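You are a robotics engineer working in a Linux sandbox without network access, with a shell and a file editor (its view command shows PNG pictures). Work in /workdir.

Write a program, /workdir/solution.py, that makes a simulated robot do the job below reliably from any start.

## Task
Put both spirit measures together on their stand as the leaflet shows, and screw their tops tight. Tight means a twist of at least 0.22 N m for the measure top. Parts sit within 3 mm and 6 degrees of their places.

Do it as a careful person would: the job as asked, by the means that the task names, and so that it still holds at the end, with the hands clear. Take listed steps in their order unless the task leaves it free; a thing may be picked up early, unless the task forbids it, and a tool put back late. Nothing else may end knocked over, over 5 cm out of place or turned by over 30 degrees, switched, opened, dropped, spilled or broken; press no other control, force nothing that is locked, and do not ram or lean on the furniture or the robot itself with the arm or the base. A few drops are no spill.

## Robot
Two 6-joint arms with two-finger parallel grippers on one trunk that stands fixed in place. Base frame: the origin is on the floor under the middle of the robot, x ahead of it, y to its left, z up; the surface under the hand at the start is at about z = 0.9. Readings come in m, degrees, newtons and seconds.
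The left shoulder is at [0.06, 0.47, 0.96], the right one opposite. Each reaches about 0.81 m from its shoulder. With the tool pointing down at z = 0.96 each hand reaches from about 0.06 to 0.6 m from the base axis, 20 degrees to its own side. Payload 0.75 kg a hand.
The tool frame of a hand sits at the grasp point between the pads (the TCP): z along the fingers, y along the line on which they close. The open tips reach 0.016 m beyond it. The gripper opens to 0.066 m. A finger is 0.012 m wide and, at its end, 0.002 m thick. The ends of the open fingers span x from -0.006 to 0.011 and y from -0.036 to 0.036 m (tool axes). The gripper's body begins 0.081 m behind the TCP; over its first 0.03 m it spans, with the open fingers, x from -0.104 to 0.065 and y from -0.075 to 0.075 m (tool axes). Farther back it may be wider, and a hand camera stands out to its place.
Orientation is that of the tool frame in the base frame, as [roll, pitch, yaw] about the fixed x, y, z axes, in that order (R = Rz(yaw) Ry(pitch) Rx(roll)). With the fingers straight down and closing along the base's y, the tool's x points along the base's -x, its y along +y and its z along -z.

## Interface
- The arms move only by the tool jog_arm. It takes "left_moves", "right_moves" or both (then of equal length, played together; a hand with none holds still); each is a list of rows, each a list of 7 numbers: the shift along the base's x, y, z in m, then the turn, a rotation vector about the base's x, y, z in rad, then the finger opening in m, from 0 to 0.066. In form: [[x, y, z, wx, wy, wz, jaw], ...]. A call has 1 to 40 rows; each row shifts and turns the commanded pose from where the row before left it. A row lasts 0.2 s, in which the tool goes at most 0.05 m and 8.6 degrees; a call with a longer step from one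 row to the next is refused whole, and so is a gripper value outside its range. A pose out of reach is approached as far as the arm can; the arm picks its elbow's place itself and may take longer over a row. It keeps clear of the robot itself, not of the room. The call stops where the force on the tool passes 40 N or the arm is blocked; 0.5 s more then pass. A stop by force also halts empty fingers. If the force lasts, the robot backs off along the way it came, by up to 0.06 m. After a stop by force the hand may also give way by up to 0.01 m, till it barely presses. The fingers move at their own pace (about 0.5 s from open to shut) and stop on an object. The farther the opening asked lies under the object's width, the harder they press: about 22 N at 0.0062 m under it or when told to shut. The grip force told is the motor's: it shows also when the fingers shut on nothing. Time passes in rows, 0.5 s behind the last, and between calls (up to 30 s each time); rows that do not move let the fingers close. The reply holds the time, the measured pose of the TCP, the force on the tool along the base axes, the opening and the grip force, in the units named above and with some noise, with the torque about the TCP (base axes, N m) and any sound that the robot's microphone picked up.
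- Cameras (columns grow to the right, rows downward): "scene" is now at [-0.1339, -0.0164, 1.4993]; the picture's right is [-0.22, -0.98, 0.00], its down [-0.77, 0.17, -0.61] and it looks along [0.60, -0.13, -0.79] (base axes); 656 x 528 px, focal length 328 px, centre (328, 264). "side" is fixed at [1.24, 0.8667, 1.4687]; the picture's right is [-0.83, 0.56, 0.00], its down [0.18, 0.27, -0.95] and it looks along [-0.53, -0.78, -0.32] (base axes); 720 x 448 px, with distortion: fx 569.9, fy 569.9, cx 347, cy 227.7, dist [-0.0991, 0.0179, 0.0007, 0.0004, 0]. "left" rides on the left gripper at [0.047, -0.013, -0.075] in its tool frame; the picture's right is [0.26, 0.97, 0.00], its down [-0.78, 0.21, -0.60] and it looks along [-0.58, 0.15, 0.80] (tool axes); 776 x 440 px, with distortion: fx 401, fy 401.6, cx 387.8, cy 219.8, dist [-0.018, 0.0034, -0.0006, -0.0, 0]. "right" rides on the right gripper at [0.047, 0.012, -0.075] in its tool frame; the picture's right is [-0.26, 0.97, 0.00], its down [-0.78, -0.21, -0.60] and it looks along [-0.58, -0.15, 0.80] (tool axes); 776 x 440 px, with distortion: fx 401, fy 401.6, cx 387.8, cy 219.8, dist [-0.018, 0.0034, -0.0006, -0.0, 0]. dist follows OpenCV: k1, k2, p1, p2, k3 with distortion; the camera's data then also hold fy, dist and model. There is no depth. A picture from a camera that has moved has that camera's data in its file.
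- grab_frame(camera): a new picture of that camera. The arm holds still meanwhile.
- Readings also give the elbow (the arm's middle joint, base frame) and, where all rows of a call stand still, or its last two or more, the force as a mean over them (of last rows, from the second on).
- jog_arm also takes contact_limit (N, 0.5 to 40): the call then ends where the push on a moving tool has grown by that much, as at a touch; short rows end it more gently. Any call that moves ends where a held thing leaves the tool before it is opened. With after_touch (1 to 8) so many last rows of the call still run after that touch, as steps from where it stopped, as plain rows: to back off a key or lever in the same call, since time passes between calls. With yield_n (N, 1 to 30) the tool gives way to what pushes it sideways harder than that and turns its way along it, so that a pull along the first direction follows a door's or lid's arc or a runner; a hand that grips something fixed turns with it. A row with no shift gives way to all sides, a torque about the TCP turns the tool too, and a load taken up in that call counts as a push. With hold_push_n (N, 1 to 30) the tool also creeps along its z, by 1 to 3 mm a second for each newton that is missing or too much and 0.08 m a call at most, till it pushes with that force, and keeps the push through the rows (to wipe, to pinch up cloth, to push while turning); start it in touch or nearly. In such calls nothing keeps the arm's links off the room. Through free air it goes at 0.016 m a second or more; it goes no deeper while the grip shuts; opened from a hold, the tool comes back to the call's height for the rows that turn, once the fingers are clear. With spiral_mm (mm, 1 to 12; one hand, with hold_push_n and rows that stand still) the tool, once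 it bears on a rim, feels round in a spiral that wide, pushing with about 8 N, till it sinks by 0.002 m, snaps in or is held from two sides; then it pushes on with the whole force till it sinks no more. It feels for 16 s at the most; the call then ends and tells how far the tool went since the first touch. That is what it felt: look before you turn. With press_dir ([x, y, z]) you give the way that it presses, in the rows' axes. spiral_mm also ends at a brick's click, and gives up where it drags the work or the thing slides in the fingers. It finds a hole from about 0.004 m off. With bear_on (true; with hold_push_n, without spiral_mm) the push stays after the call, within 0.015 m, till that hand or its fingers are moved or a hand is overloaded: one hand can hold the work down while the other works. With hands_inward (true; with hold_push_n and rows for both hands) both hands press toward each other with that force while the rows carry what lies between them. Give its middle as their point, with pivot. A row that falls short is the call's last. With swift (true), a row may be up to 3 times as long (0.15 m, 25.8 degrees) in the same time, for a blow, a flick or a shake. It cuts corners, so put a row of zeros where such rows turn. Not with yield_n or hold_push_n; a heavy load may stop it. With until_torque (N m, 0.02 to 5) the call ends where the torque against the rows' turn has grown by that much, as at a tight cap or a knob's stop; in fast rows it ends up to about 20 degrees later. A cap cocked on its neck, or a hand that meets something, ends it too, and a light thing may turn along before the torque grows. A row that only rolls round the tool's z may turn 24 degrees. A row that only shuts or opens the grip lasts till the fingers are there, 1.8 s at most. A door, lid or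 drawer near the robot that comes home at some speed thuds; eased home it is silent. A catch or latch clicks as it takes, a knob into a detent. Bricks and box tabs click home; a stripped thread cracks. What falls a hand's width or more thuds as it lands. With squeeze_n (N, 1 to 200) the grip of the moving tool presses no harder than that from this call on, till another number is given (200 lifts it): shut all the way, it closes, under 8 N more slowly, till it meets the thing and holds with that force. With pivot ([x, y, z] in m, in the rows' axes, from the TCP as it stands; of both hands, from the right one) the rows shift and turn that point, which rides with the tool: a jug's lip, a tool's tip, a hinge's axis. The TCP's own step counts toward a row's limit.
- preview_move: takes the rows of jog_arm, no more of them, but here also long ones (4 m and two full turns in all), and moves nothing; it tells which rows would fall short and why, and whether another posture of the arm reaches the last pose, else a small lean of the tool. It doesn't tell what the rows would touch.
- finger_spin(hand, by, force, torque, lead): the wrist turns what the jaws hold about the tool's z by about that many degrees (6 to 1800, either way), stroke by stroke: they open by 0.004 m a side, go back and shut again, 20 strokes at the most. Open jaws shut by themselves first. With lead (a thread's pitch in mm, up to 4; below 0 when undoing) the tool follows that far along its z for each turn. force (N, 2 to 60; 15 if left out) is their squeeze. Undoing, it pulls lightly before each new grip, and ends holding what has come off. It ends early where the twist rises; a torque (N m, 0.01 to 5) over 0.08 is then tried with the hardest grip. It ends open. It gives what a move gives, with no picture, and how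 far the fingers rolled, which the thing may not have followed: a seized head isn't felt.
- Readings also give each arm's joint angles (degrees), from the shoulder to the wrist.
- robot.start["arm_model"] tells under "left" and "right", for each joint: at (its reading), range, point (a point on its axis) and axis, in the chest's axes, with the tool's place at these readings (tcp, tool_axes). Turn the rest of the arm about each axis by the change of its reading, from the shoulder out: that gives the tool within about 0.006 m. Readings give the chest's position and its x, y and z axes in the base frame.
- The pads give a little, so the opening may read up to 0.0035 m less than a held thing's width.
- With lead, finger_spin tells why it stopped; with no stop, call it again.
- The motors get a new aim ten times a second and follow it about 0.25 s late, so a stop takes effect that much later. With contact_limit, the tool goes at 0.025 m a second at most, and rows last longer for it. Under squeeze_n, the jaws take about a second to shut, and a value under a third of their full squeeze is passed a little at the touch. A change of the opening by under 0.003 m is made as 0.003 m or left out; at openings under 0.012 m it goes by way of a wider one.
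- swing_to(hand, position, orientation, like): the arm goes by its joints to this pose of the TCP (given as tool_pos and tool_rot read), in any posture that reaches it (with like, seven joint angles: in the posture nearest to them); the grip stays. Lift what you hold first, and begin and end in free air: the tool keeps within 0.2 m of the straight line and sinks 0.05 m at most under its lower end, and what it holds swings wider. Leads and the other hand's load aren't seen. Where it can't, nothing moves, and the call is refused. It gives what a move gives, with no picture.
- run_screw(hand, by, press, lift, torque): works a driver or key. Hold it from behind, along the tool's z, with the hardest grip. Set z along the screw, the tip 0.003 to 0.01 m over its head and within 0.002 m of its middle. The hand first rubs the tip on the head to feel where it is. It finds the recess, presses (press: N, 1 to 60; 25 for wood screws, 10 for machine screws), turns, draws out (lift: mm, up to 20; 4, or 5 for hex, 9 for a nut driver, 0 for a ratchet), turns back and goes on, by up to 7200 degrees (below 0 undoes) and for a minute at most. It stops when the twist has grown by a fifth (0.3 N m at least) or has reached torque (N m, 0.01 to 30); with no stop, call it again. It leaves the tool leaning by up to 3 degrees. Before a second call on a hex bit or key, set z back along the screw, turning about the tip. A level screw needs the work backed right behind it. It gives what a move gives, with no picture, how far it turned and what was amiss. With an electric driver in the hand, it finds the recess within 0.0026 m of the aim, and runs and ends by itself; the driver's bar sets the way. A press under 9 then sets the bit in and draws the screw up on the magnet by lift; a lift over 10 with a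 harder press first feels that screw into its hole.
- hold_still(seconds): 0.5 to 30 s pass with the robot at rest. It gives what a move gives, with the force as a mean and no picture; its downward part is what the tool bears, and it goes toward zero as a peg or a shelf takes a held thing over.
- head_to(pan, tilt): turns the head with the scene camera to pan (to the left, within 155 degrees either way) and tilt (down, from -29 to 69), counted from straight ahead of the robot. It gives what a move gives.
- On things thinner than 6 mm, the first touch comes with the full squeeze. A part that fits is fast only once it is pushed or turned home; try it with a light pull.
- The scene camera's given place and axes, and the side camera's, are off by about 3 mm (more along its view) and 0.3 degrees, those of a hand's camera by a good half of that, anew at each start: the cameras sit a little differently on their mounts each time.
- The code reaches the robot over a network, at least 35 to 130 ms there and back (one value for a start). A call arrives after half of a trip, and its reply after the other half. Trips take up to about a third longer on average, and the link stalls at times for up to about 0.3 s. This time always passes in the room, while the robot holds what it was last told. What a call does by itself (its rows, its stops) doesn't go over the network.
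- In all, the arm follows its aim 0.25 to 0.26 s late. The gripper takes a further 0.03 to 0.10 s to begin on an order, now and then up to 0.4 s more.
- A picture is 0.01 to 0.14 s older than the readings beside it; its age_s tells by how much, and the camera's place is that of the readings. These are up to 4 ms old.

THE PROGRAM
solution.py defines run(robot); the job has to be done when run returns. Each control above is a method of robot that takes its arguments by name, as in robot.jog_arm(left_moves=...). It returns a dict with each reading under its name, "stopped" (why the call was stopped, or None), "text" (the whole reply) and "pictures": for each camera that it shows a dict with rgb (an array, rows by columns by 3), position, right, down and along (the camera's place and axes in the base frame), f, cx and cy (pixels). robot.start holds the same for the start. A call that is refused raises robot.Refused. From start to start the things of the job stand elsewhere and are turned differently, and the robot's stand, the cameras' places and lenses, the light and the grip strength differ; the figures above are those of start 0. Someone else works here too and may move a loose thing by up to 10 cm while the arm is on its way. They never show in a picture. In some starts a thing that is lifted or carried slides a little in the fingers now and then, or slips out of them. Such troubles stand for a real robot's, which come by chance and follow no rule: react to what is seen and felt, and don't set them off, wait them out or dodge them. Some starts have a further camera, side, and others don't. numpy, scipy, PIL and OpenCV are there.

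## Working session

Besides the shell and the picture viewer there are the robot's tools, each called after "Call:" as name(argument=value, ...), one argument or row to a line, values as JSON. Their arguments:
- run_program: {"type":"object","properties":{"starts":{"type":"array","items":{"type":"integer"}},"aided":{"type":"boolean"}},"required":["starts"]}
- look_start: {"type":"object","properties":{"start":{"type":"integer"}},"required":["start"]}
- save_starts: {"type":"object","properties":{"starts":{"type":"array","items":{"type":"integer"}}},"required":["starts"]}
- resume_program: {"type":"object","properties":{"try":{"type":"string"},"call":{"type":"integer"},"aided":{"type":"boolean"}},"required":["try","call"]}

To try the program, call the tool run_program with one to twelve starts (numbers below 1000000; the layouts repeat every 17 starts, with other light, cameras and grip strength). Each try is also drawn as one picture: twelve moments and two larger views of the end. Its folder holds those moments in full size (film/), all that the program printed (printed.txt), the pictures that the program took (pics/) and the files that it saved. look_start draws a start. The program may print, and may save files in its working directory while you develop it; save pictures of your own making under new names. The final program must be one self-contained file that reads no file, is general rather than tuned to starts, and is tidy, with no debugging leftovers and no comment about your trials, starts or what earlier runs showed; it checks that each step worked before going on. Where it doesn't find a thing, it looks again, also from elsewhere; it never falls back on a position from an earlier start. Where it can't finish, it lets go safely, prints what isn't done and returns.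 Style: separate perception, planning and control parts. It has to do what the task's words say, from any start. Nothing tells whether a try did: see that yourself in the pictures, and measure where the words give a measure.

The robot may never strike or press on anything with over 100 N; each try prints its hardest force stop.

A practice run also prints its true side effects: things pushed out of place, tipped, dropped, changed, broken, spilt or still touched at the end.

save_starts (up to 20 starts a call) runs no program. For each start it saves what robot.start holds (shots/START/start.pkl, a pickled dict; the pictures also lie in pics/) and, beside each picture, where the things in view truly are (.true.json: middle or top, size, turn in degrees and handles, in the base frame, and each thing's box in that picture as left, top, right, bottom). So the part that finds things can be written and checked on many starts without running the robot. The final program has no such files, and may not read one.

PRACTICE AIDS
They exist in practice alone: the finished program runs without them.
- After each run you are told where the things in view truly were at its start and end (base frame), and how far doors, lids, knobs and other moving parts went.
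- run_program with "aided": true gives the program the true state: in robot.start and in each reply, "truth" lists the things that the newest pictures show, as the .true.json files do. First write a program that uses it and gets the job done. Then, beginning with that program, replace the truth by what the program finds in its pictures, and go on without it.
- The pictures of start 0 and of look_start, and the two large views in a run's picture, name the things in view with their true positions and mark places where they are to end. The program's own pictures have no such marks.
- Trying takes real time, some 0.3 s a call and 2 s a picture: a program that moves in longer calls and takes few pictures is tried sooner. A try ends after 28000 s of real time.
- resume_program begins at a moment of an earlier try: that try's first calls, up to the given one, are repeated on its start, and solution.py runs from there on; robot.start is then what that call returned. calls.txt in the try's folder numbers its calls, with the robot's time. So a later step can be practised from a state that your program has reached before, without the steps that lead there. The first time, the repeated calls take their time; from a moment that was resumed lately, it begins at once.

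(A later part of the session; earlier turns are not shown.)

```bash
cd /workdir; cat src/d_world.py src/d_world2.py src/f_arm.py
```

```text
def on_table(place):
    place = np.asarray(place, float)
    return pose(place * (1, 1, 0) + (0, 0, TABLE), turn(2, place[..., 2]))


def place_of(frame):
    return np.r_[frame[:2, 3], heading(frame)]


def told_pose(reply, hand):
    rotation = Rotation.from_euler("xyz", reply[hand + "_tool_rot"], degrees=True)
    return pose(reply[hand + "_tool_pos"], rotation.as_matrix())


@dataclass(eq=False)
class Thing:
    """Something that stands on the table."""
    kind: Kind
    place: np.ndarray           # x, y and heading
    rest: np.ndarray            # its frame as seen from that place

    @property
    def oriented(self):
        """Whether its heading shows."""
        return bool(self.kind.period) or abs(self.rest[2, 2]) < 0.99

    @property
    def on_rails(self):
        return self.rest is ON_RAILS

    def distance(self, point):
        return length(self.place[:2] - point[:2])

    @property
    def frame(self):
        return on_table(self.place) @ self.rest


@dataclass
class Sighting:
    hand: str
    joints: np.ndarray
    thing: Thing                # None for the hand's own fingers
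    frame: np.ndarray
    evidence: np.ndarray


class Rig:
    """Learns how the arms truly stand from what their cameras see.

    Each arm has 15 unknowns: six joint offsets, the shift of its shoulder, and the nudge of its
    camera on the hand. They are solved for together with the places of all things sighted.
    """

    SPREAD = np.r_[[0.02, 0.007, 0.007, 0.05, 0.025, 0.03], [4 * MM] * 3, [2 * MM] * 3, [0.004] * 3]
    FLOOR = np.diag(np.r_[[0.15 * MM] * 3, [0.002] * 3] ** 2)

    def __init__(self, start):
        self.mount = {hand: inverse(told_pose(start, hand)) @ View(start["pictures"][hand]).told
                      for hand in HANDS}
        self.errors = {hand: np.zeros(15) for hand in HANDS}
        self.sightings = []

    def true_tool(self, hand, joints):
        errors = self.errors[hand]
        return forward_kinematics(SHOULDER[hand] + errors[6:9], joints + errors[:6])

    def joints_for(self, hand, tool):
        errors = self.errors[hand]
        return inverse_kinematics(SHOULDER[hand] + errors[6:9], tool) - errors[:6]

    def camera_on_hand(self, hand):
        return nudged(self.mount[hand], self.errors[hand][9:])

    def joints_of(self, view):
        return inverse_kinematics(SHOULDER[view.hand], view.told @ inverse(self.mount[view.hand]))

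    def camera(self, view):
        if view.hand is None:
            return view.told
        return self.true_tool(view.hand, self.joints_of(view)) @ self.camera_on_hand(view.hand)

    def record(self, view, thing, fit):
        root = fit.evidence[:, :6]
        damping = np.linalg.cholesky(np.eye(6) + root @ self.FLOOR @ root.T)
        self.sightings.append(Sighting(view.hand, self.joints_of(view), thing, fit.frame,
                                       np.linalg.solve(damping, fit.evidence)))

    def forget(self, thing):
        self.sightings = [s for s in self.sightings if s.thing is not thing]

    def _misfit(self, errors, places):
        """For each sighting, with its own row of unknowns: six residuals in standard deviations."""
        seen = self.sightings
        shoulders = np.array([SHOULDER[s.hand] for s in seen]) + errors[:, 6:9]
        tools = forward_kinematics(shoulders, np.array([s.joints for s in seen]) + errors[:, :6])
        cameras = tools @ nudged(np.array([self.mount[s.hand] for s in seen]), errors[:, 9:])
        frames = on_table(places) @ np.array([s.thing.rest if s.thing else np.eye(4) for s in seen])
        frames = np.where(np.array([s.thing is None for s in seen])[:, None, None], tools, frames)
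        steps = difference(np.array([s.frame for s in seen]), inverse(cameras) @ frames)
        evidence = np.array([s.evidence for s in seen])
        return np.einsum("nij,nj->ni", evidence[..., :6], steps) - evidence[..., 6]

    def adjust(self, rounds=4):
        """Robust least squares over all sightings; returns how badly each of them fits."""
        things = list(dict.fromkeys(s.thing for s in self.sightings))
        values = np.concatenate([self.errors[hand] for hand in HANDS]
                                + [thing.place if thing else np.zeros(3) for thing in things])
        columns = np.array([np.r_[15 * HANDS.index(s.hand) + np.arange(15),
                                  30 + 3 * things.index(s.thing) + np.arange(3)] for s in self.sightings])
        freedom = [(0.1, 0.1, 0.2 if thing and thing.oriented else 1e-6) for thing in things]
        stiffness = np.concatenate([self.SPREAD, self.SPREAD] + freedom) ** -2.0
        for tolerance in np.geomspace(3.0 ** (rounds - 2), 3, rounds):
            own = values[columns]
            misfit = self._misfit(own[:, :15], own[:, 15:])
            slopes = np.zeros((len(own), 6, len(values)))
            for k, probe in enumerate(np.eye(18) * 1e-6):
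                changed = self._misfit(own[:, :15] + probe[:15], own[:, 15:] + probe[15:])
                slopes[np.arange(len(own)), :, columns[:, k]] = (changed - misfit) / 1e-6
            weights = 1 / np.sqrt(1 + (length(misfit) / tolerance) ** 2)
            slopes = (slopes * weights[:, None, None]).reshape(-1, len(values))
            pull = slopes.T @ (misfit * weights[:, None]).ravel()
            pull[:30] += stiffness[:30] * values[:30]
            values = values - np.linalg.solve(slopes.T @ slopes + np.diag(stiffness), pull)
        self.errors = dict(zip(HANDS, values[:30].reshape(2, 15)))
        for thing, place in zip(things, values[30:].reshape(-1, 3)):
            if thing:
                thing.place = place
        return length(self._misfit(values[columns][:, :15], values[columns][:, 15:]))


class Bench:
    """What is known about the table: the stand, the parts on its rods, and the loose parts."""

    def __init__(self, rig):
        self.rig = rig
        self.stand = None
        self.loose = []
        self.stacks = {rod: [] for rod in RODS}
        self.holders = []       # places of the rails on which the seal rings are laid out
        self.bare = None        # points where the table may be used
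        self.unknown = None     # points where it may not

    @contextmanager
    def supposing(self, thing, place):
        """Lets a thing stand upright at another place for a while."""
        before = thing.place, thing.rest
        thing.place, thing.rest = place, UPRIGHT
        try:
            yield
        finally:
            thing.place, thing.rest = before

    def seen_from(self, view, frame):
        return inverse(self.rig.camera(view)) @ frame

    def assembly(self):
        """The shape of the stand with the parts on its rods."""
        return STAND.shape + [solid for rod in RODS for kind in self.stacks[rod]
                              for solid in moved(kind.shape, rod.at(rod.seats[kind]))]

    def behind_stand(self, view):
        """The view, with the stand and its parts counted among what blocks it."""
        return view.behind(self.assembly(), self.seen_from(view, self.stand.frame))

    def of_kind(self, kind):
        return [thing for thing in self.loose if thing.kind is kind]

    def missing(self, kind):
        return kind.count - len(self.of_kind(kind)) - sum(kind in stack for stack in self.stacks.values())

    # ---- the stand

    def find_stand(self, view):
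        """Searches the table for the stand; one that was known keeps facing the same way."""
        finds = search_table(view, self.rig.camera(view), STAND, UPRIGHT, (0.2, -0.4), (0.75, 0.4), keep=3)
        if not finds or finds[0][0] < (0.45 if self.stand else 0.7):
            return False
        place = finds[0][1].place
        if self.stand:
            place[2] = self.stand.place[2] + wrap(place[2] - self.stand.place[2], np.pi)
        self.stand = Thing(STAND, place, UPRIGHT)
        return True

    def learn_fingers(self, view):
        """Sights the hand's own fingers, which tells how the camera sits on it."""
        frame = inverse(self.rig.camera_on_hand(view.hand))
        fit = locate(view.unblocked(), [FingerTips(view.opening)], frame, doubt_of(frame, 2 * MM, 0.004))
        if fit.support > 0.7:
            self.rig.record(view, None, fit)
            self.rig.adjust()

    def learn_arm(self, view):
        """Sights the stand with an arm whose errors may still be large."""
        frame = self.seen_from(view, self.stand.frame)
        swing = np.vstack([np.cross(np.eye(3), frame[:3, 3] + (0, 0, 0.08)).T, np.eye(3)])
        known = any(s.hand == view.hand and s.thing for s in self.rig.sightings)
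        doubt = swing @ swing.T * (0.02 if known else 0.035) ** 2 + doubt_of(frame, 0.005, 0.003, 0.02)
        fit = locate(view, STAND.shape, frame, doubt, trials=12000)
        if fit.support > 0.6:
            self.rig.record(view, self.stand, fit)
            self.rig.adjust(6)
        return fit.support > 0.6

    def face_stand(self, views):
        """Settles which of the rods is the tall one; tells whether the stand had to be turned round."""
        tip = [Tube(SHORT_ROD.tip / MM + 3, TALL_ROD.tip / MM, 3)]
        lead = 0
        for view in views:
            for side in (1, -1):
                frame = self.seen_from(view, self.stand.frame @ pose((side * TALL_ROD.offset, 0, 0)))
                fit = fit_shape(view, tip, frame, doubt_of(frame, 0.5 * MM, 0.005), (4, 3, 2))
                lead += side * (fit.support - 0.4) * (fit.share > 0.6)
        self.stand.place[2] += np.pi * (lead < 0)
        return lead < 0

    def fit_stand(self, view, shift, spin):
        frame = self.seen_from(view, self.stand.frame)
        doubt = doubt_of(frame, (shift, shift, 0.7 * MM), 0.2 * DEG, spin)
        return locate(view, self.assembly(), frame, doubt, trials=int(400 * shift / MM), starts=2 + (shift > 3 * MM))

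    def rods_moved(self, view, fit):
        """By how much a fit has the rods away from where they were thought to be."""
        rods = [rod.at(0.1) for rod in RODS]
        return length((apply(self.rig.camera(view) @ fit.frame, rods) - apply(self.stand.frame, rods))[:, :2]).max()

    def track_stand(self, view):
        """Sights the stand near its known place; tells whether it is there."""
        fit = self.fit_stand(view, 1.5 * MM, 0.7 * DEG)
        if fit.support < 0.6:
            fit = max(fit, self.fit_stand(view, 10 * MM, 7 * DEG), key=lambda fit: fit.support)
        if fit.support < 0.5 or fit.share < 0.4:
            return False
        if self.rods_moved(view, fit) > 1.5 * MM:
            self.stand = Thing(STAND, place_of(self.rig.camera(view) @ fit.frame), UPRIGHT)
        self.rig.record(view, self.stand, fit)
        self.rig.adjust(3)
        return True

    def stand_in_place(self, view):
        """Whether a picture that shows only some of the stand agrees with its known place."""
        fit = self.fit_stand(view, 1.5 * MM, 0.7 * DEG)
        return fit.share < 0.1 or fit.support > 0.3 and self.rods_moved(view, fit) < 6 * MM

    def dragged(self, rod, shift):
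        """Notes that the stand has been pulled by a rod, so that it swings round like a trailer."""
        point, yaw = apply(self.stand.frame, rod.at(0)), self.stand.place[2]
        for step in [shift / 10] * 10:
            point, yaw = point + step, yaw + np.sign(rod.offset) * (step @ turn(2, yaw)[:, 1]) / 0.24
        self.stand = Thing(STAND, np.r_[point[:2] - rod.offset * turn(2, yaw)[:2, 0], yaw], UPRIGHT)

    def sight_mounted(self, view, kind, rod, lift=0.0, spread=2 * MM):
        """Fits a part on its rod: its merit, and its frame as seen from its seat."""
        seat = self.seen_from(view, self.stand.frame @ pose(rod.at(rod.seats[kind])))
        view = self.behind_stand(view)
        doubt = doubt_of(seat, (0.7 * MM, 0.7 * MM, spread), 1.5 * DEG, 6 * DEG if kind.period else 0.01 * DEG)
        fit = locate(view, kind.shape, seat @ pose((0, 0, lift)), doubt, trials=800, starts=2)
        return fit.support / kind.contrast * (fit.share > 0.3), inverse(seat) @ fit.frame

    # ---- parts in the hand

    def sight_held(self, view, kind, held):
        """A held part's frame in the tool's axes as the picture has it, or None if it is not there."""
        camera = self.rig.camera_on_hand(view.hand)
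        frame, axes = inverse(camera) @ held, inverse(camera)
        fits = []
        for shift, tilt in ((0.7 * MM, 1.2 * DEG), (3 * MM, 6 * DEG)):
            doubt = doubt_of(axes, (shift, 0.3 * MM, shift), (0.4 * DEG, tilt), 0.4 * DEG)
            doubt += doubt_of(frame, 0, 0, 2 * tilt * bool(kind.period))
            fits.append(locate(view, kind.gripped, frame, doubt, trials=1500, starts=2))
        steady, slid = fits
        return camera @ (slid if slid.support > steady.support + 0.08 else steady).frame

    # ---- loose parts

    def sight(self, view, thing, spread=3 * MM):
        """Fits a loose thing near its known place; returns the merit and the fit."""
        spin = 4 * DEG if thing.oriented else 0.01 * DEG
        doubt = doubt_of(self.seen_from(view, pose()), (spread, spread, 1.5 * MM), 0.5 * DEG, spin)
        fit = locate(view, thing.kind.shape, self.seen_from(view, thing.frame), doubt, trials=500, starts=1)
        return merit_of(view, thing, fit), fit

    def confirm(self, view, thing):
        """Sights a thing from close by; if it is not there, it is struck off."""
        merit, fit = self.sight(self.behind_stand(view), thing)
        if merit < 0.6:
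            self.loose.remove(thing)
            return False
        if thing.distance((self.rig.camera(view) @ fit.frame @ inverse(thing.rest))[:3, 3]) > 3 * MM:
            self.rig.forget(thing)
        self.rig.record(view, thing, fit)
        self.rig.adjust(3)
        return True

    def discover(self, views, low, high, kinds=PARTS):
        """Adds the parts that are missing and that the views agree on."""
        views = [self.behind_stand(view) for view in views]
        finds = [find for view in views for kind in kinds if self.missing(kind) for rest in rests_of(kind)
                 for find in search_table(view, self.rig.camera(view), kind, rest, low, high) if find[0] > 0.55]
        looks = {}
        for _, thing in sorted(finds, key=lambda find: -find[0]):
            if not any(other.kind is thing.kind and other.rest is thing.rest and other.distance(thing.place) < 0.012
                       for other in looks):
                looks[thing] = []
        for view, thing in itertools.product(views, looks):
            frame = self.seen_from(view, thing.frame)
            if length(frame[:3, 3]) < 0.55 and view.shows(apply(frame, thing.kind.skin)).mean() > 0.6:
                looks[thing].append((view, *self.sight(view, thing)))
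        for thing in sorted(looks, key=lambda thing: -rating(looks[thing])):
            room = all(other.distance(thing.place) > min(other.kind.radius, 0.02) + 0.012 for other in self.loose)
            if rating(looks[thing]) > 0.62 and room and self.missing(thing.kind):
                self.loose.append(thing)
                for view, merit, fit in looks[thing]:
                    if merit > 0.7:
                        self.rig.record(view, thing, fit)
        self.rig.adjust(5)
        self._note_holders()

    def _note_holders(self):
        rings = [thing.place[:2] for thing in self.loose if thing.on_rails]
        along = self.holders[0][2] if self.holders else np.pi / 2
        if len(rings) == 2:
            self.holders, along = [], np.arctan2(*(rings[0] - rings[1])[::-1])
        self.holders += [np.r_[ring, along] for ring in rings
                         if all(length(ring - place[:2]) > 0.01 for place in self.holders)]

    def covers(self, view, points):
        """Which of some points of the table the view shows well enough to find a part there."""
        into, view = inverse(self.rig.camera(view)), self.behind_stand(view)
        corners = np.array([(1, 1, 0), (1, -1, 1), (-1, -1, 0), (-1, 1, 1)]) * 0.018
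        return np.all([view.shows(apply(into, points + corner)) for corner in corners]
                      + [length(apply(into, points)) < 0.42], 0)

    def chart(self, views):
        """Marks out the bare table among the parts."""
        known = np.vstack([apply(thing.frame, thing.kind.skin)[:, :2] for thing in self.loose + [self.stand]])
        grid = np.stack(np.meshgrid(np.arange(10, 85), np.arange(-85, 86)), -1).reshape(-1, 2) * 0.01
        sides = ConvexHull(known).equations
        among = (grid @ sides[:, :2].T + sides[:, 2]).max(1) < 0.03
        plain = cKDTree(known).query(grid)[0] < 0.02
        for view in views:
            points = apply(inverse(self.rig.camera(view)), np.c_[grid, np.full(len(grid), TABLE)])
            tints = view.tints_at(points)
            plain |= view.shows(points) & (points[:, 2] > 0.05) & (tints[:, 0] > -0.5) & (length(tints[:, 1:]) < 0.06)
        self.bare, self.unknown = grid[among & plain], grid[~(among & plain)]


def rating(looks):
    """The mean merit of some looks at a thing, the near and free ones counting most."""
    merits = [merit for _, merit, _ in looks] + [0.4]
    return np.average(merits, weights=[fit.share * 0.3 / length(fit.frame[:3, 3]) for _, _, fit in looks] + [0.25])


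def rests_of(kind):
    return [ON_RAILS, UPRIGHT] if kind is RING else [UPRIGHT]


# ======================================================================================
# Control
# ======================================================================================

class Setback(Exception):
    """Something did not go as planned; it is worth another try."""


class Stuck(Exception):
    """The job cannot be finished."""


class Arm:
    """Moves one arm through true poses, making up for the sag and the friction of its joints."""

    PLAY = np.array([3.0, 15.0, 6.0, 2.5, 5.0, 2.0]) * 1e-3    # command needed to start a joint

    def __init__(self, robot, rig, hand):
        self.robot, self.rig, self.hand = robot, rig, hand
        self.reply = robot.start
        self.command = told_pose(self.reply, hand)
        self.slack = np.zeros(6)
        self.opening = FULL_OPENING
        self.load = ()          # the kind of the part in the fingers, and its frame in the tool's axes
        self.parked = False

    @property
    def joints(self):
        return inverse_kinematics(SHOULDER[self.hand], told_pose(self.reply, self.hand))

    @property
    def tool(self):
        return self.rig.true_tool(self.hand, self.joints)

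    @property
    def part(self):
        """The frame of the part that it holds."""
        return self.tool @ self.load[1]

    @property
    def gap(self):
        return self.reply[self.hand + "_finger_gap"]

    def accept(self, reply, restart=False):
        """Takes in a reply; after a stop the robot commands the pose that it has reached."""
        self.reply, self.parked = reply, False
        if restart or reply["stopped"]:
            self.command, self.slack = told_pose(reply, self.hand), np.zeros(6)

    def jog(self, rows, **options):
        moves = [[*map(float, row), float(self.opening)] for row in rows]
        self.accept(self.robot.jog_arm(**{self.hand + "_moves": moves}, **options), "hold_push_n" in options)

    def follow(self, poses, rest=1, **options):
        """Goes through closely spaced poses."""
        shoulder, previous, rows = SHOULDER[self.hand], self.joints, []
        sag = inverse_kinematics(shoulder, self.command) - previous - self.slack
        for joints in self.rig.joints_for(self.hand, np.array(poses)):
            self.slack = np.clip(self.slack + 12 * wrap(joints - previous), -self.PLAY, self.PLAY)
            command = forward_kinematics(shoulder, joints + sag + self.slack)
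            step = difference(self.command, command)
            count = int(max(length(step[:3]) / 0.048, length(step[3:]) / (8.4 * DEG))) + 1
            rows += [step / count] * count
            self.command, previous = command, joints
        rows += [np.zeros(6)] * rest
        for first in range(0, len(rows), 40):
            self.jog(rows[first:first + 40], **options)
            if self.reply["stopped"]:
                raise Setback(self.reply["stopped"])

    def move(self, target, pace=0.02, rest=1, **options):
        """Goes along a straight line, by pace in each row."""
        self.follow(between(self.tool, target, pace)[1:], rest, **options)

    def settle(self, target, point, margin, tries=3):
        """Swings the wrist alone, which sticks least, until a point of the tool is over its place in the target."""
        for _ in range(tries):
            tool = self.tool
            wrist, nose = apply(tool, [(0, 0, -WRIST_TO_TCP), point])
            miss = (apply(target, point) - nose)[:2]
            if length(miss) < margin:
                break
            if length(miss) > 4 * MM:
                self.move(target, rest=2)
                continue
            swing = Rotation.from_rotvec(np.array([-miss[1], miss[0], 0]) / (nose - wrist)[2]).as_matrix()
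            self.follow([pose(wrist + swing @ (tool[:3, 3] - wrist), swing @ tool[:3, :3])])

    def set_fingers(self, opening, **options):
        self.opening = min(opening, FULL_OPENING)
        self.jog([np.zeros(6)] * 2, **options)

    def press(self, force, **options):
        """Creeps straight down until it pushes with a force."""
        self.jog([np.zeros(6)] * 2, hold_push_n=force, press_dir=[0, 0, -1], **options)

    def spin(self, angle, torque, pitch):
        """Turns what is between the fingers and lets go; tells how far, and whether the torque was reached."""
        reply = self.robot.finger_spin(hand=self.hand, by=float(angle / DEG), torque=torque, lead=pitch)
        self.accept(reply, True)
        self.opening = FULL_OPENING
        return abs(reply["fingers rolled"]) * DEG, "rose to the torque" in (reply["stopped"] or "")

    def look(self):
        view = View(self.robot.grab_frame(camera=self.hand)["pictures"][self.hand], self.hand, self.gap)
        view.blockers.append((blinkers(self.gap), inverse(self.rig.camera_on_hand(self.hand))))
        return view
```

```bash
cd /workdir; cat src/b_models.py src/c_vision.py
```

```text
# ======================================================================================
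# Models of the gripper, the parts and the stand
# ======================================================================================

FULL_OPENING = 0.066
PAD = np.array([3, 0, 10]) * MM         # middle of the pads, in the tool's axes
LENS = np.array([47, 0, -75]) * MM      # about where the hand's camera is
FINGER_CORNERS = [(-1.7, 0, 16), (7.9, 0, 16), (-1.7, 2.7, 16), (7.9, 2.7, 16), (-33, 4, -81),
                  (28, 4, -81), (-33, 43, -81), (28, 43, -81)]
CARRIAGE_CORNERS = [(-15, 12, -38), (20, 12, -38), (-15, 90, -38), (20, 90, -38),
                    (-15, 2, -81), (30, 2, -81), (-15, 90, -81), (30, 90, -81)]
FINGER = {side: Hull(np.multiply(FINGER_CORNERS, (1, side, 1))) for side in (1, -1)}
CARRIAGE = {side: Hull(np.multiply(CARRIAGE_CORNERS, (1, side, 1))) for side in (1, -1)}
GRIPPER_BODY = [Box((-36, 40), (-75, 75), (-150, -81)), Box((-104, 0), (-45, 45), (-160, -104)),
                Box((30, 68), (-36, 36), (-120, -66)), Box((-45, 45), (-45, 45), (-245, -150))]
FOREARM_RADIUS = 0.04


def fingers(opening):
    return [FINGER[side].moved(np.array([0, side * opening / 2, 0])) for side in (1, -1)]


def blinkers(opening):
    """All that blocks the view of a hand's own camera."""
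    return fingers(opening) + [CARRIAGE[side].moved(np.array([0, side * opening / 2, 0]))
                               for side in (1, -1)]


class FingerTips:
    """The edges of the open fingers that stand out in the hand's own picture."""

    CORNERS = np.array([(-16.36, 4.03, -26.1), (-1.66, -0.17, 15.87), (7.91, -0.17, 15.87),
                        (7.91, 2.56, 15.87), (16.73, 20.2, -26.1)]) * MM

    def __init__(self, opening):
        sides = [(self.CORNERS + (0, opening / 2, 0)) * (1, side, 1) for side in (1, -1)]
        self.lines = [corners[[i, i + 1]] for corners in sides for i in (0, 1, 3)]

    def edges(self, eye, step):
        return along_lines(self.lines, step)

    def hides(self, points, eye):
        return np.zeros(len(points), bool)


@dataclass(eq=False)
class Kind:
    """A sort of part. Its frame is the middle of its underside, with z along its bore."""
    name: str
    shape: list
    grip: tuple                 # height and width at which it is gripped, in millimetres
    colour: tuple               # log brightness, redness and yellowness against the table
    spread: tuple               # how much these vary
    contrast: float = 0.75      # share of its outline that shows as edges
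    count: int = 2
    period: float = 0.0         # turn after which it looks the same again; 0 if it is round
    squash: float = 1.0         # share of its width that is left of it in a grip

    def __post_init__(self):
        self.skin = skin(self.shape, 4 * MM)
        self.height = self.skin[:, 2].max()
        self.radius = length(self.skin[:, :2]).max()
        self.width = self.grip[1] * MM
        self.girth = 2 * max(solid.radius for solid in self.shape if isinstance(solid, Tube))
        self.gripped = self.shape if self.squash == 1 else [Oval(self.shape[0], self.squash)]
        self.envelope = [Hull(self.skin * (1, self.squash, 1) / MM)]
        core = self.skin[length(self.skin[:, :2]) < (0.013 if self.period == np.pi else 0.033)]
        inward = (0.7, 0.7, 1) if self.height > 0.01 else 1
        self.probes = core[np.linspace(0, len(core) - 1, 14).astype(int)] * inward


BLACK = (-1.33, 0.025, 0.055), (0.22, 0.025, 0.035)
GLASSY = (-0.26, -0.07, -0.042), (0.12, 0.018, 0.022)
BAR = Kind("push bar", [Tube(0, 12, 12, bore=7), Box((12, 42), (-3.4, 3.4), (2.5, 9.5)),
                        Box((-42, -12), (-3.4, 3.4), (2.5, 9.5))], (8, 24), *BLACK, 0.7, period=np.pi)
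SPRING = Kind("spring", [Tube(0, 18, 8.9, bore=7)], (9, 18), (-0.48, -0.01, -0.01), (0.14, 0.015, 0.014), 0.7)
BODY = Kind("valve body", [Tube(0, 8.5, 13.5, 21.1, 3.4), Tube(8.5, 14, 21.1, bore=3.4),
                           Tube(14, 23, 16.4, bore=3.4), Tube(23, 26, 16.4, 14.5, 3.4)], (22.5, 32.8), *BLACK)
RING = Kind("seal ring", [Tube(0, 5, 21.2, bore=17)], (4, 42.4), (-0.97, 0.85, 0.5), (0.2, 0.22, 0.16), 0.85,
            squash=0.5)
PLUNGER = Kind("plunger", [Tube(0, 4.5, 10.8, bore=3.4), Tube(4.5, 20, 6.9, bore=3.4)], (14.5, 13.8),
               (-0.32, 0.0, 0.022), (0.14, 0.015, 0.014), 0.8)
SHORT_CHAMBER = Kind("short chamber", [Tube(0, 42, 20.2, bore=16.7, clear=True)], (22, 40.4), *GLASSY, 0.55, 1)
TALL_CHAMBER = Kind("tall chamber", [Tube(0, 68, 20.2, bore=16.7, clear=True)], (30, 40.4), *GLASSY, 0.55, 1)
TOP = Kind("measure top", [Tube(0, 13, 22.2), Tube(13, 35.6, 6.9)], (8.5, 44.4), *BLACK)
CORK = Kind("cork collar", [Tube(0, 21, 12.4, 10.1, 7.2)], (9, 24), (-0.78, 0.23, 0.41), (0.18, 0.05, 0.08), 0.85)
PARTS = [BAR, SPRING, BODY, RING, PLUNGER, SHORT_CHAMBER, TALL_CHAMBER, TOP, CORK]
UPRIGHT, ON_RAILS = pose(), pose((0, 0, 13 * MM))      # how parts rest; the rings are laid out on rails
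RAILS = skin([Box((-14, 14), (-27, 27), (0, 13))], 4 * MM)
SLEEVE_TOP, SPIGOT_TOP = 52 * MM, 79 * MM


@dataclass(eq=False)
class Rod:
    name: str
    offset: float               # from the middle of the stand, along its length
    tip: float                  # height of its end above the table
    chamber: Kind

    def __post_init__(self):
        lid = 72 * MM + self.chamber.height
        self.seats = {BAR: 22 * MM, SPRING: 34.5 * MM, BODY: 53 * MM, RING: 67 * MM, PLUNGER: SPIGOT_TOP,
                      self.chamber: 72 * MM, TOP: lid, CORK: lid + 13 * MM}
        self.shape = moved([Tube(22, 52, 6.5), Tube(52, self.tip / MM - 0.3, 3)], self.at(0))

    def at(self, height):
        """A point on this rod, in the frame of the stand."""
        return np.array([self.offset, 0, height])

    def rims(self, kind):
        """The heights of the edges on which a part can catch on its way down."""
        if kind in (BAR, SPRING):
            return [self.tip, SLEEVE_TOP]
        if kind in (RING, self.chamber):
            return [SPIGOT_TOP]
        return [self.summit(kind)]

    def summit(self, kind):
        """The height over which a part has to be lifted."""
        return self.seats[TOP] + TOP.height if kind is CORK else self.tip


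SHORT_ROD = Rod("25 ml", -52 * MM, 126 * MM, SHORT_CHAMBER)
TALL_ROD = Rod("50 ml", 52 * MM, 152 * MM, TALL_CHAMBER)
RODS = [SHORT_ROD, TALL_ROD]
STAND = Kind("measure stand", [Box((-94.8, 94.8), (-34.5, 34.5), (0, 21.8))] + SHORT_ROD.shape + TALL_ROD.shape,
             (48, 13), (-0.5, -0.03, -0.05), (0.6, 0.1, 0.1), count=1, period=2 * np.pi)
LEAFLET = [(kind, rod) for kind in PARTS for rod in RODS if kind in rod.seats]


# ======================================================================================
# Perception
# ======================================================================================

DIRECTIONS = 8


def log_colours(rgb):
    red, green, blue = np.moveaxis(np.log(rgb + np.float32(4)), -1, 0)
    return np.stack([(red + green + blue) / 3, red - green, (red + green) / 2 - blue], -1)


class Picture:
    """Pixels, and the maps that are made from them; only the newest maps are kept."""

    def __init__(self, rgb):
        self.rgb = rgb
        self.size = np.array(rgb.shape[1::-1])

    @lru_cache(maxsize=1)
    def tones(self):
        return cv2.GaussianBlur(np.sqrt(self.rgb.astype(np.float32) + 4) * 16, (0, 0), 0.7)

    @lru_cache(maxsize=2)
    def responses(self, slack):
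        """Per edge direction, how well the picture has such an edge within slack pixels."""
        smooth = cv2.GaussianBlur(self.tones(), (0, 0), 0.3 + 0.3 * slack)
        across, down = cv2.Sobel(smooth, -1, 1, 0) / 8, cv2.Sobel(smooth, -1, 0, 1) / 8
        slopes = [cv2.transform(cv2.pow(across * float(np.cos(a)) + down * float(np.sin(a)), 2),
                                np.full((1, 3), 1 / 3)) for a in np.arange(DIRECTIONS) * np.pi / DIRECTIONS]
        maps = np.empty((DIRECTIONS, *slopes[0].shape), np.float32)
        for k, slope in enumerate(slopes):
            match = np.clip(2 * slope / (slope + slopes[k - DIRECTIONS // 2] + 3.0) - 1, 0, 1)
            maps[k] = cv2.dilate(match, np.ones((2 * slack - 1,) * 2, np.uint8)) * 0.6 + match * 0.4
        return maps

    @lru_cache(maxsize=1)
    def tints(self):
        """Each pixel's log brightness, redness and yellowness against the table near it."""
        colours = log_colours(cv2.GaussianBlur(self.rgb.astype(np.float32), (0, 0), 1.3))
        small = cv2.resize(colours, None, fx=1 / 8, fy=1 / 8, interpolation=cv2.INTER_AREA)
        table = np.median(small[small[..., 0] > np.percentile(small[..., 0], 65)], 0)
        plain = (small[..., 0] > table[0] - 0.5) & (length(small[..., 1:] - table[1:]) < 0.05)
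        weight = plain[..., None] * np.ones(3, np.float32)
        near = cv2.GaussianBlur((small - table) * weight, (0, 0), 6)
        near /= cv2.GaussianBlur(weight, (0, 0), 6) + 0.02
        return colours - table - cv2.resize(near, tuple(map(int, self.size)))


class View:
    """One picture. Frames and points that are handed to it are in the camera's axes."""

    def __init__(self, picture, hand=None, opening=None):
        self.picture, self.hand, self.opening = Picture(picture["rgb"]), hand, opening
        axes = np.array([picture["right"], picture["down"], picture["along"]], float).T
        self.told = pose(picture["position"], Rotation.from_matrix(axes).as_matrix())
        self.focal = np.array([picture["f"], picture.get("fy", picture["f"])])
        self.centre = np.array([picture["cx"], picture["cy"]]) - 0.5
        self.distortion = np.array(picture.get("dist", np.zeros(5)), float)
        self.size = self.picture.size
        self.blockers = []      # (shape, its frame): what may stand in front of other things

    def behind(self, shape, frame):
        other = copy.copy(self)
        other.blockers = self.blockers + [(shape, frame)]
        return other

    def unblocked(self):
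        other = copy.copy(self)
        other.blockers = []
        return other

    def project(self, points):
        depth = np.maximum(points[..., 2], 0.005)
        x, y = np.clip(points[..., 0] / depth, -2, 2), np.clip(points[..., 1] / depth, -2, 2)
        square, (k1, k2, p1, p2, _) = x * x + y * y, self.distortion
        gain = 1 + square * (k1 + square * k2)
        bent = np.stack([x * gain + 2 * p1 * x * y + p2 * (square + 2 * x * x),
                         y * gain + 2 * p2 * x * y + p1 * (square + 2 * y * y)], -1)
        return bent * self.focal + self.centre

    def shows(self, points, margin=3):
        pixels = self.project(points)
        free = ((pixels > margin) & (pixels < self.size - 1 - margin)).all(1)
        for shape, frame in self.blockers:
            back = inverse(frame)
            free &= ~hidden(shape, apply(back, points), back[:3, 3])
        return free

    def outline(self, shape, frame, spacing=3.0):
        """The visible edge points of a shape, their normals in the picture, and the share in view."""
        eye = inverse(frame)[:3, 3]
        step = spacing * max(frame[2, 3], 0.05) / self.focal[0]
        points, tangents = map(np.vstack, zip(*(solid.edges(eye, step) for solid in shape)))
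        front = ~hidden(shape, points, eye)
        free = front & self.shows(apply(frame, points))
        points, tangents = points[free], tangents[free]
        along = self.project(apply(frame, points + 1e-4 * tangents)) - self.project(apply(frame, points))
        normals = along[:, ::-1] * (-1, 1) / (length(along)[:, None] + 1e-12)
        return points, normals, free.sum() / max(front.sum(), 1)

    def tones_at(self, pixels):
        return cv2.remap(self.picture.tones(), pixels.astype(np.float32), None, cv2.INTER_LINEAR,
                         borderMode=cv2.BORDER_REPLICATE)

    def tints_at(self, points):
        return self.picture.tints()[self.at(points)]

    def nearest_edges(self, pixels, normals, reach):
        """How far along each normal the likeliest edge lies, and how clear it is (0 to 1)."""
        offsets = np.arange(-reach - 1, reach + 1.01, 0.5)
        line = pixels[:, None] + offsets[:, None] * normals[:, None]
        sideways = (normals[:, ::-1] * (1, -1))[:, None]
        profile = sum(self.tones_at(line + k * sideways) for k in (-1, 0, 1)) / 3
        slope = np.sqrt(((profile[:, 2:] - profile[:, :-2]) ** 2).mean(-1))
        before, here, after, offsets = slope[:, :-2], slope[:, 1:-1], slope[:, 2:], offsets[2:-2]
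        peak = (here >= before) & (here >= after) & (here > 1.8)
        merit = peak * np.sqrt(np.minimum(here, 20)) * np.exp(-0.5 * (offsets / (0.6 * reach)) ** 2)
        best = np.arange(len(pixels)), merit.argmax(1)
        bend = np.minimum(before[best] - 2 * here[best] + after[best], -1e-6)
        found = merit[best] > 0
        return (found * (offsets[best[1]] + 0.25 * (before[best] - after[best]) / bend),
                found * np.minimum(here[best] / 8, 1))

    def at(self, points):
        """Row and column of the pixels that show the points."""
        column, row = np.moveaxis(np.clip(self.project(points) + 0.5, 0, self.size - 1).astype(int), -1, 0)
        return row, column

    def scores(self, shape, frame, steps, slack=2, count=90):
        """How well the outline of a shape meets edges, for each of many small nudges of it."""
        points, normals, share = self.outline(shape, frame)
        if share < 0.2 or len(points) < 8:
            return np.zeros(len(steps))
        some = np.linspace(0, len(points) - 1, min(count, len(points))).astype(int)
        bins = np.round(np.arctan2(normals[some, 1], normals[some, 0]) * DIRECTIONS / np.pi).astype(int)
        arms = points[some] @ frame[:3, :3].T
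        spins = np.stack([np.cross(axis, arms) for axis in np.eye(3)]).reshape(3, -1)
        seen = frame[:3, 3] + arms + steps[:, None, :3] + (steps[:, 3:] @ spins).reshape(len(steps), -1, 3)
        return self.picture.responses(slack)[(bins % DIRECTIONS, *self.at(seen))].mean(1)


@dataclass
class Fit:
    frame: np.ndarray           # of the thing, in the camera's axes
    evidence: np.ndarray        # six equations [A | b] that a nudge of this frame should meet
    support: float              # share of the visible outline that lies on edges
    share: float                # share of the outline that is in view


def fit_shape(view, shape, frame, doubt, reaches=(6, 4, 3, 2, 2), expected=None):
    """Draws the outline of a shape onto the edges of a picture.

    doubt is the covariance of the frame around the expected one (by default, the first guess).
    The outline may also swell or shrink a little, since no model has quite the true size.
    """
    expected = frame if expected is None else expected
    for reach in reaches:
        points, normals, share = view.outline(shape, frame)
        if len(points) < 10:
            return Fit(frame, np.zeros((6, 7)), 0.0, share)
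        seen = apply(frame, points)
        miss, clarity = view.nearest_edges(view.project(seen), normals, reach)
        slope = np.c_[normals, -(normals * seen[:, :2]).sum(1) / seen[:, 2]] * view.focal[0] / seen[:, 2:]
        spokes = seen - seen.mean(0)
        swell = (slope * spokes).sum(1) * 0.2 * MM / length(spokes).mean()
        slope = np.c_[swell, slope, np.cross(seen - frame[:3, 3], slope)]
        prior, pull = block_diag(1, np.linalg.inv(doubt)), np.r_[0, difference(frame, expected)]
        step, worth = np.zeros(7), min(1.0, 40 / len(points)) / 0.35 ** 2
        for _ in range(4):
            weight = worth * clarity / (1 + ((miss - slope @ step) / (0.3 * reach)) ** 2)
            step = np.linalg.solve(slope.T @ (slope * weight[:, None]) + prior,
                                   slope.T @ (weight * miss) + prior @ pull)
        frame = nudged(frame, step[1:])
    equations = np.c_[slope, miss - slope[:, 1:] @ step[1:]] * np.sqrt(weight)[:, None]
    evidence = np.linalg.qr(np.vstack([np.eye(1, 8), equations]), mode="r")[1:7, 1:]
    on_edge = np.minimum(clarity * 2.5, 1) * np.exp(-0.5 * ((miss - slope @ step) / 0.9) ** 2)
    return Fit(frame, evidence, float(on_edge.mean()), share)


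def locate(view, shape, frame, doubt, trials=3000, starts=3):
    """Finds a shape that is expected at a frame, trying many poses within the doubt first."""
    chance, root = np.random.default_rng(0), np.linalg.cholesky(doubt)
    blur = np.sqrt(doubt[0, 0] + doubt[1, 1]) * view.focal[0] / frame[2, 3]
    slack = int(np.clip(blur / 6, 2, 4))
    draws = chance.normal(size=(trials, 6)) * 1.3
    scores = np.concatenate([view.scores(shape, frame, some @ root.T, slack)
                             for some in np.array_split(draws, 1 + trials // 2000)])
    fits = []
    for draw in draws[np.argsort(-scores)[:starts]]:
        near = draw + chance.normal(size=(400, 6)) * np.geomspace(0.03, 0.4, 400)[:, None]
        best = near[view.scores(shape, frame, near @ root.T, slack).argmax()]
        fits.append(fit_shape(view, shape, nudged(frame, root @ best), doubt, (2 * slack, 4, 3, 2, 2), frame))
    return max(fits, key=lambda fit: fit.support * np.sqrt(fit.share))


def doubt_of(frame, shift, tilt, spin=None):
    """A covariance for a nudge of a frame, from spreads along and about its own axes."""
    spreads = np.r_[np.broadcast_to(shift, 3), np.broadcast_to(tilt, 2), tilt if spin is None else spin]
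    both = np.kron(np.eye(2), frame[:3, :3])
    return both @ np.diag(spreads ** 2) @ both.T


def tint_of(view, kind, frame):
    """The middling tint of the part of a thing that is in view, or None."""
    points = apply(frame, kind.skin[~hidden(kind.shape, kind.skin, inverse(frame)[:3, 3])])
    points = points[view.shows(points)]
    return np.median(view.tints_at(points), 0) if len(points) > 3 else None


def colour_match(view, thing, frame):
    """From 0 to 1: how well a thing on the table has its colour, against the table round it."""
    kind, angle = thing.kind, np.linspace(0, 2 * np.pi, 24, endpoint=False)
    around = np.vstack([np.c_[np.cos(angle) * r, np.sin(angle) * r, 0 * angle]
                        for r in kind.radius + np.array([0.012, 0.025, 0.04])])
    around = apply(frame @ inverse(thing.rest), around)
    own, around = tint_of(view, kind, frame), view.tints_at(around[view.shows(around)])
    if own is None or len(around) < 4:
        return 0.0
    table = np.median(around[around[:, 0] >= np.median(around[:, 0])], 0)
    off = length((own - table - kind.colour) / kind.spread)
    return float(np.exp(-0.5 * max(off - 1.5, 0) ** 2))


def merit_of(view, thing, fit):
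    """About 1 where such a thing truly is, by its outline and its colour."""
    return fit.support / thing.kind.contrast * colour_match(view, thing, fit.frame)


def likely_places(view, into, kind, rest, low, high):
    """Places on the table where the picture has the colour of a kind, grouped into small cells."""
    step, probes = 2.5 * MM if kind is not STAND else 5 * MM, apply(rest, kind.probes)
    places = np.stack(np.meshgrid(np.arange(low[0], high[0], step), np.arange(low[1], high[1], step),
                                  [TABLE]), -1).reshape(-1, 3)
    seen = apply(into, places + probes.mean(0))
    pixels, farthest = view.project(seen), 0.55 if view.hand else 1.3
    places = places[((pixels > 0) & (pixels < view.size)).all(1) & (length(seen) < farthest)]
    alike = length((view.tints_at(apply(into, places[:, None] + probes)) - kind.colour) / kind.spread) < 2.6
    places = places[alike.mean(1) > 0.3]
    places = places[view.shows(apply(into, places + probes.mean(0)))]
    cells, members = np.unique(np.floor(places[:, :2] / 0.05), axis=0, return_inverse=True)
    return [places[members.ravel() == k] * (1, 1, 0) for k in range(len(cells))]


def search_table(view, camera, kind, rest, low, high, keep=5):
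    """Looks for things of a kind within a rectangle of the table: (merit, thing), the best first."""
    into, guesses = inverse(camera), []
    oriented = Thing(kind, np.zeros(3), rest).oriented
    for places in likely_places(view, into, kind, rest, low, high):
        middle = places.mean(0)
        steps = np.c_[(places - middle) @ into[:3, :3].T, 0 * places]
        for yaw in np.arange(0, np.pi if kind.period else 2 * np.pi, 10 * DEG) if oriented else [0.0]:
            scores = view.scores(kind.shape, into @ on_table(middle + (0, 0, yaw)) @ rest, steps)
            guesses.append((scores.max(), Thing(kind, places[scores.argmax()] + (0, 0, yaw), rest)))
    finds = []
    for score, thing in sorted(guesses, key=lambda guess: -guess[0]):
        if score < 0.2 or len(finds) >= keep:
            break
        frame = into @ thing.frame
        if all(thing.distance(other.place) > 0.015 for _, other in finds) and colour_match(view, thing, frame) > 0.05:
            doubt = doubt_of(into, (0.01, 0.01, 0.003), 0.7 * DEG, 10 * DEG if oriented else 0.01 * DEG)
            fit = fit_shape(view, kind.shape, frame, doubt, (4, 3, 2, 2))
            thing.place = place_of(camera @ fit.frame @ inverse(rest))
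            finds.append((merit_of(view, thing, fit), thing))
    return sorted(finds, key=lambda find: -find[0])
```

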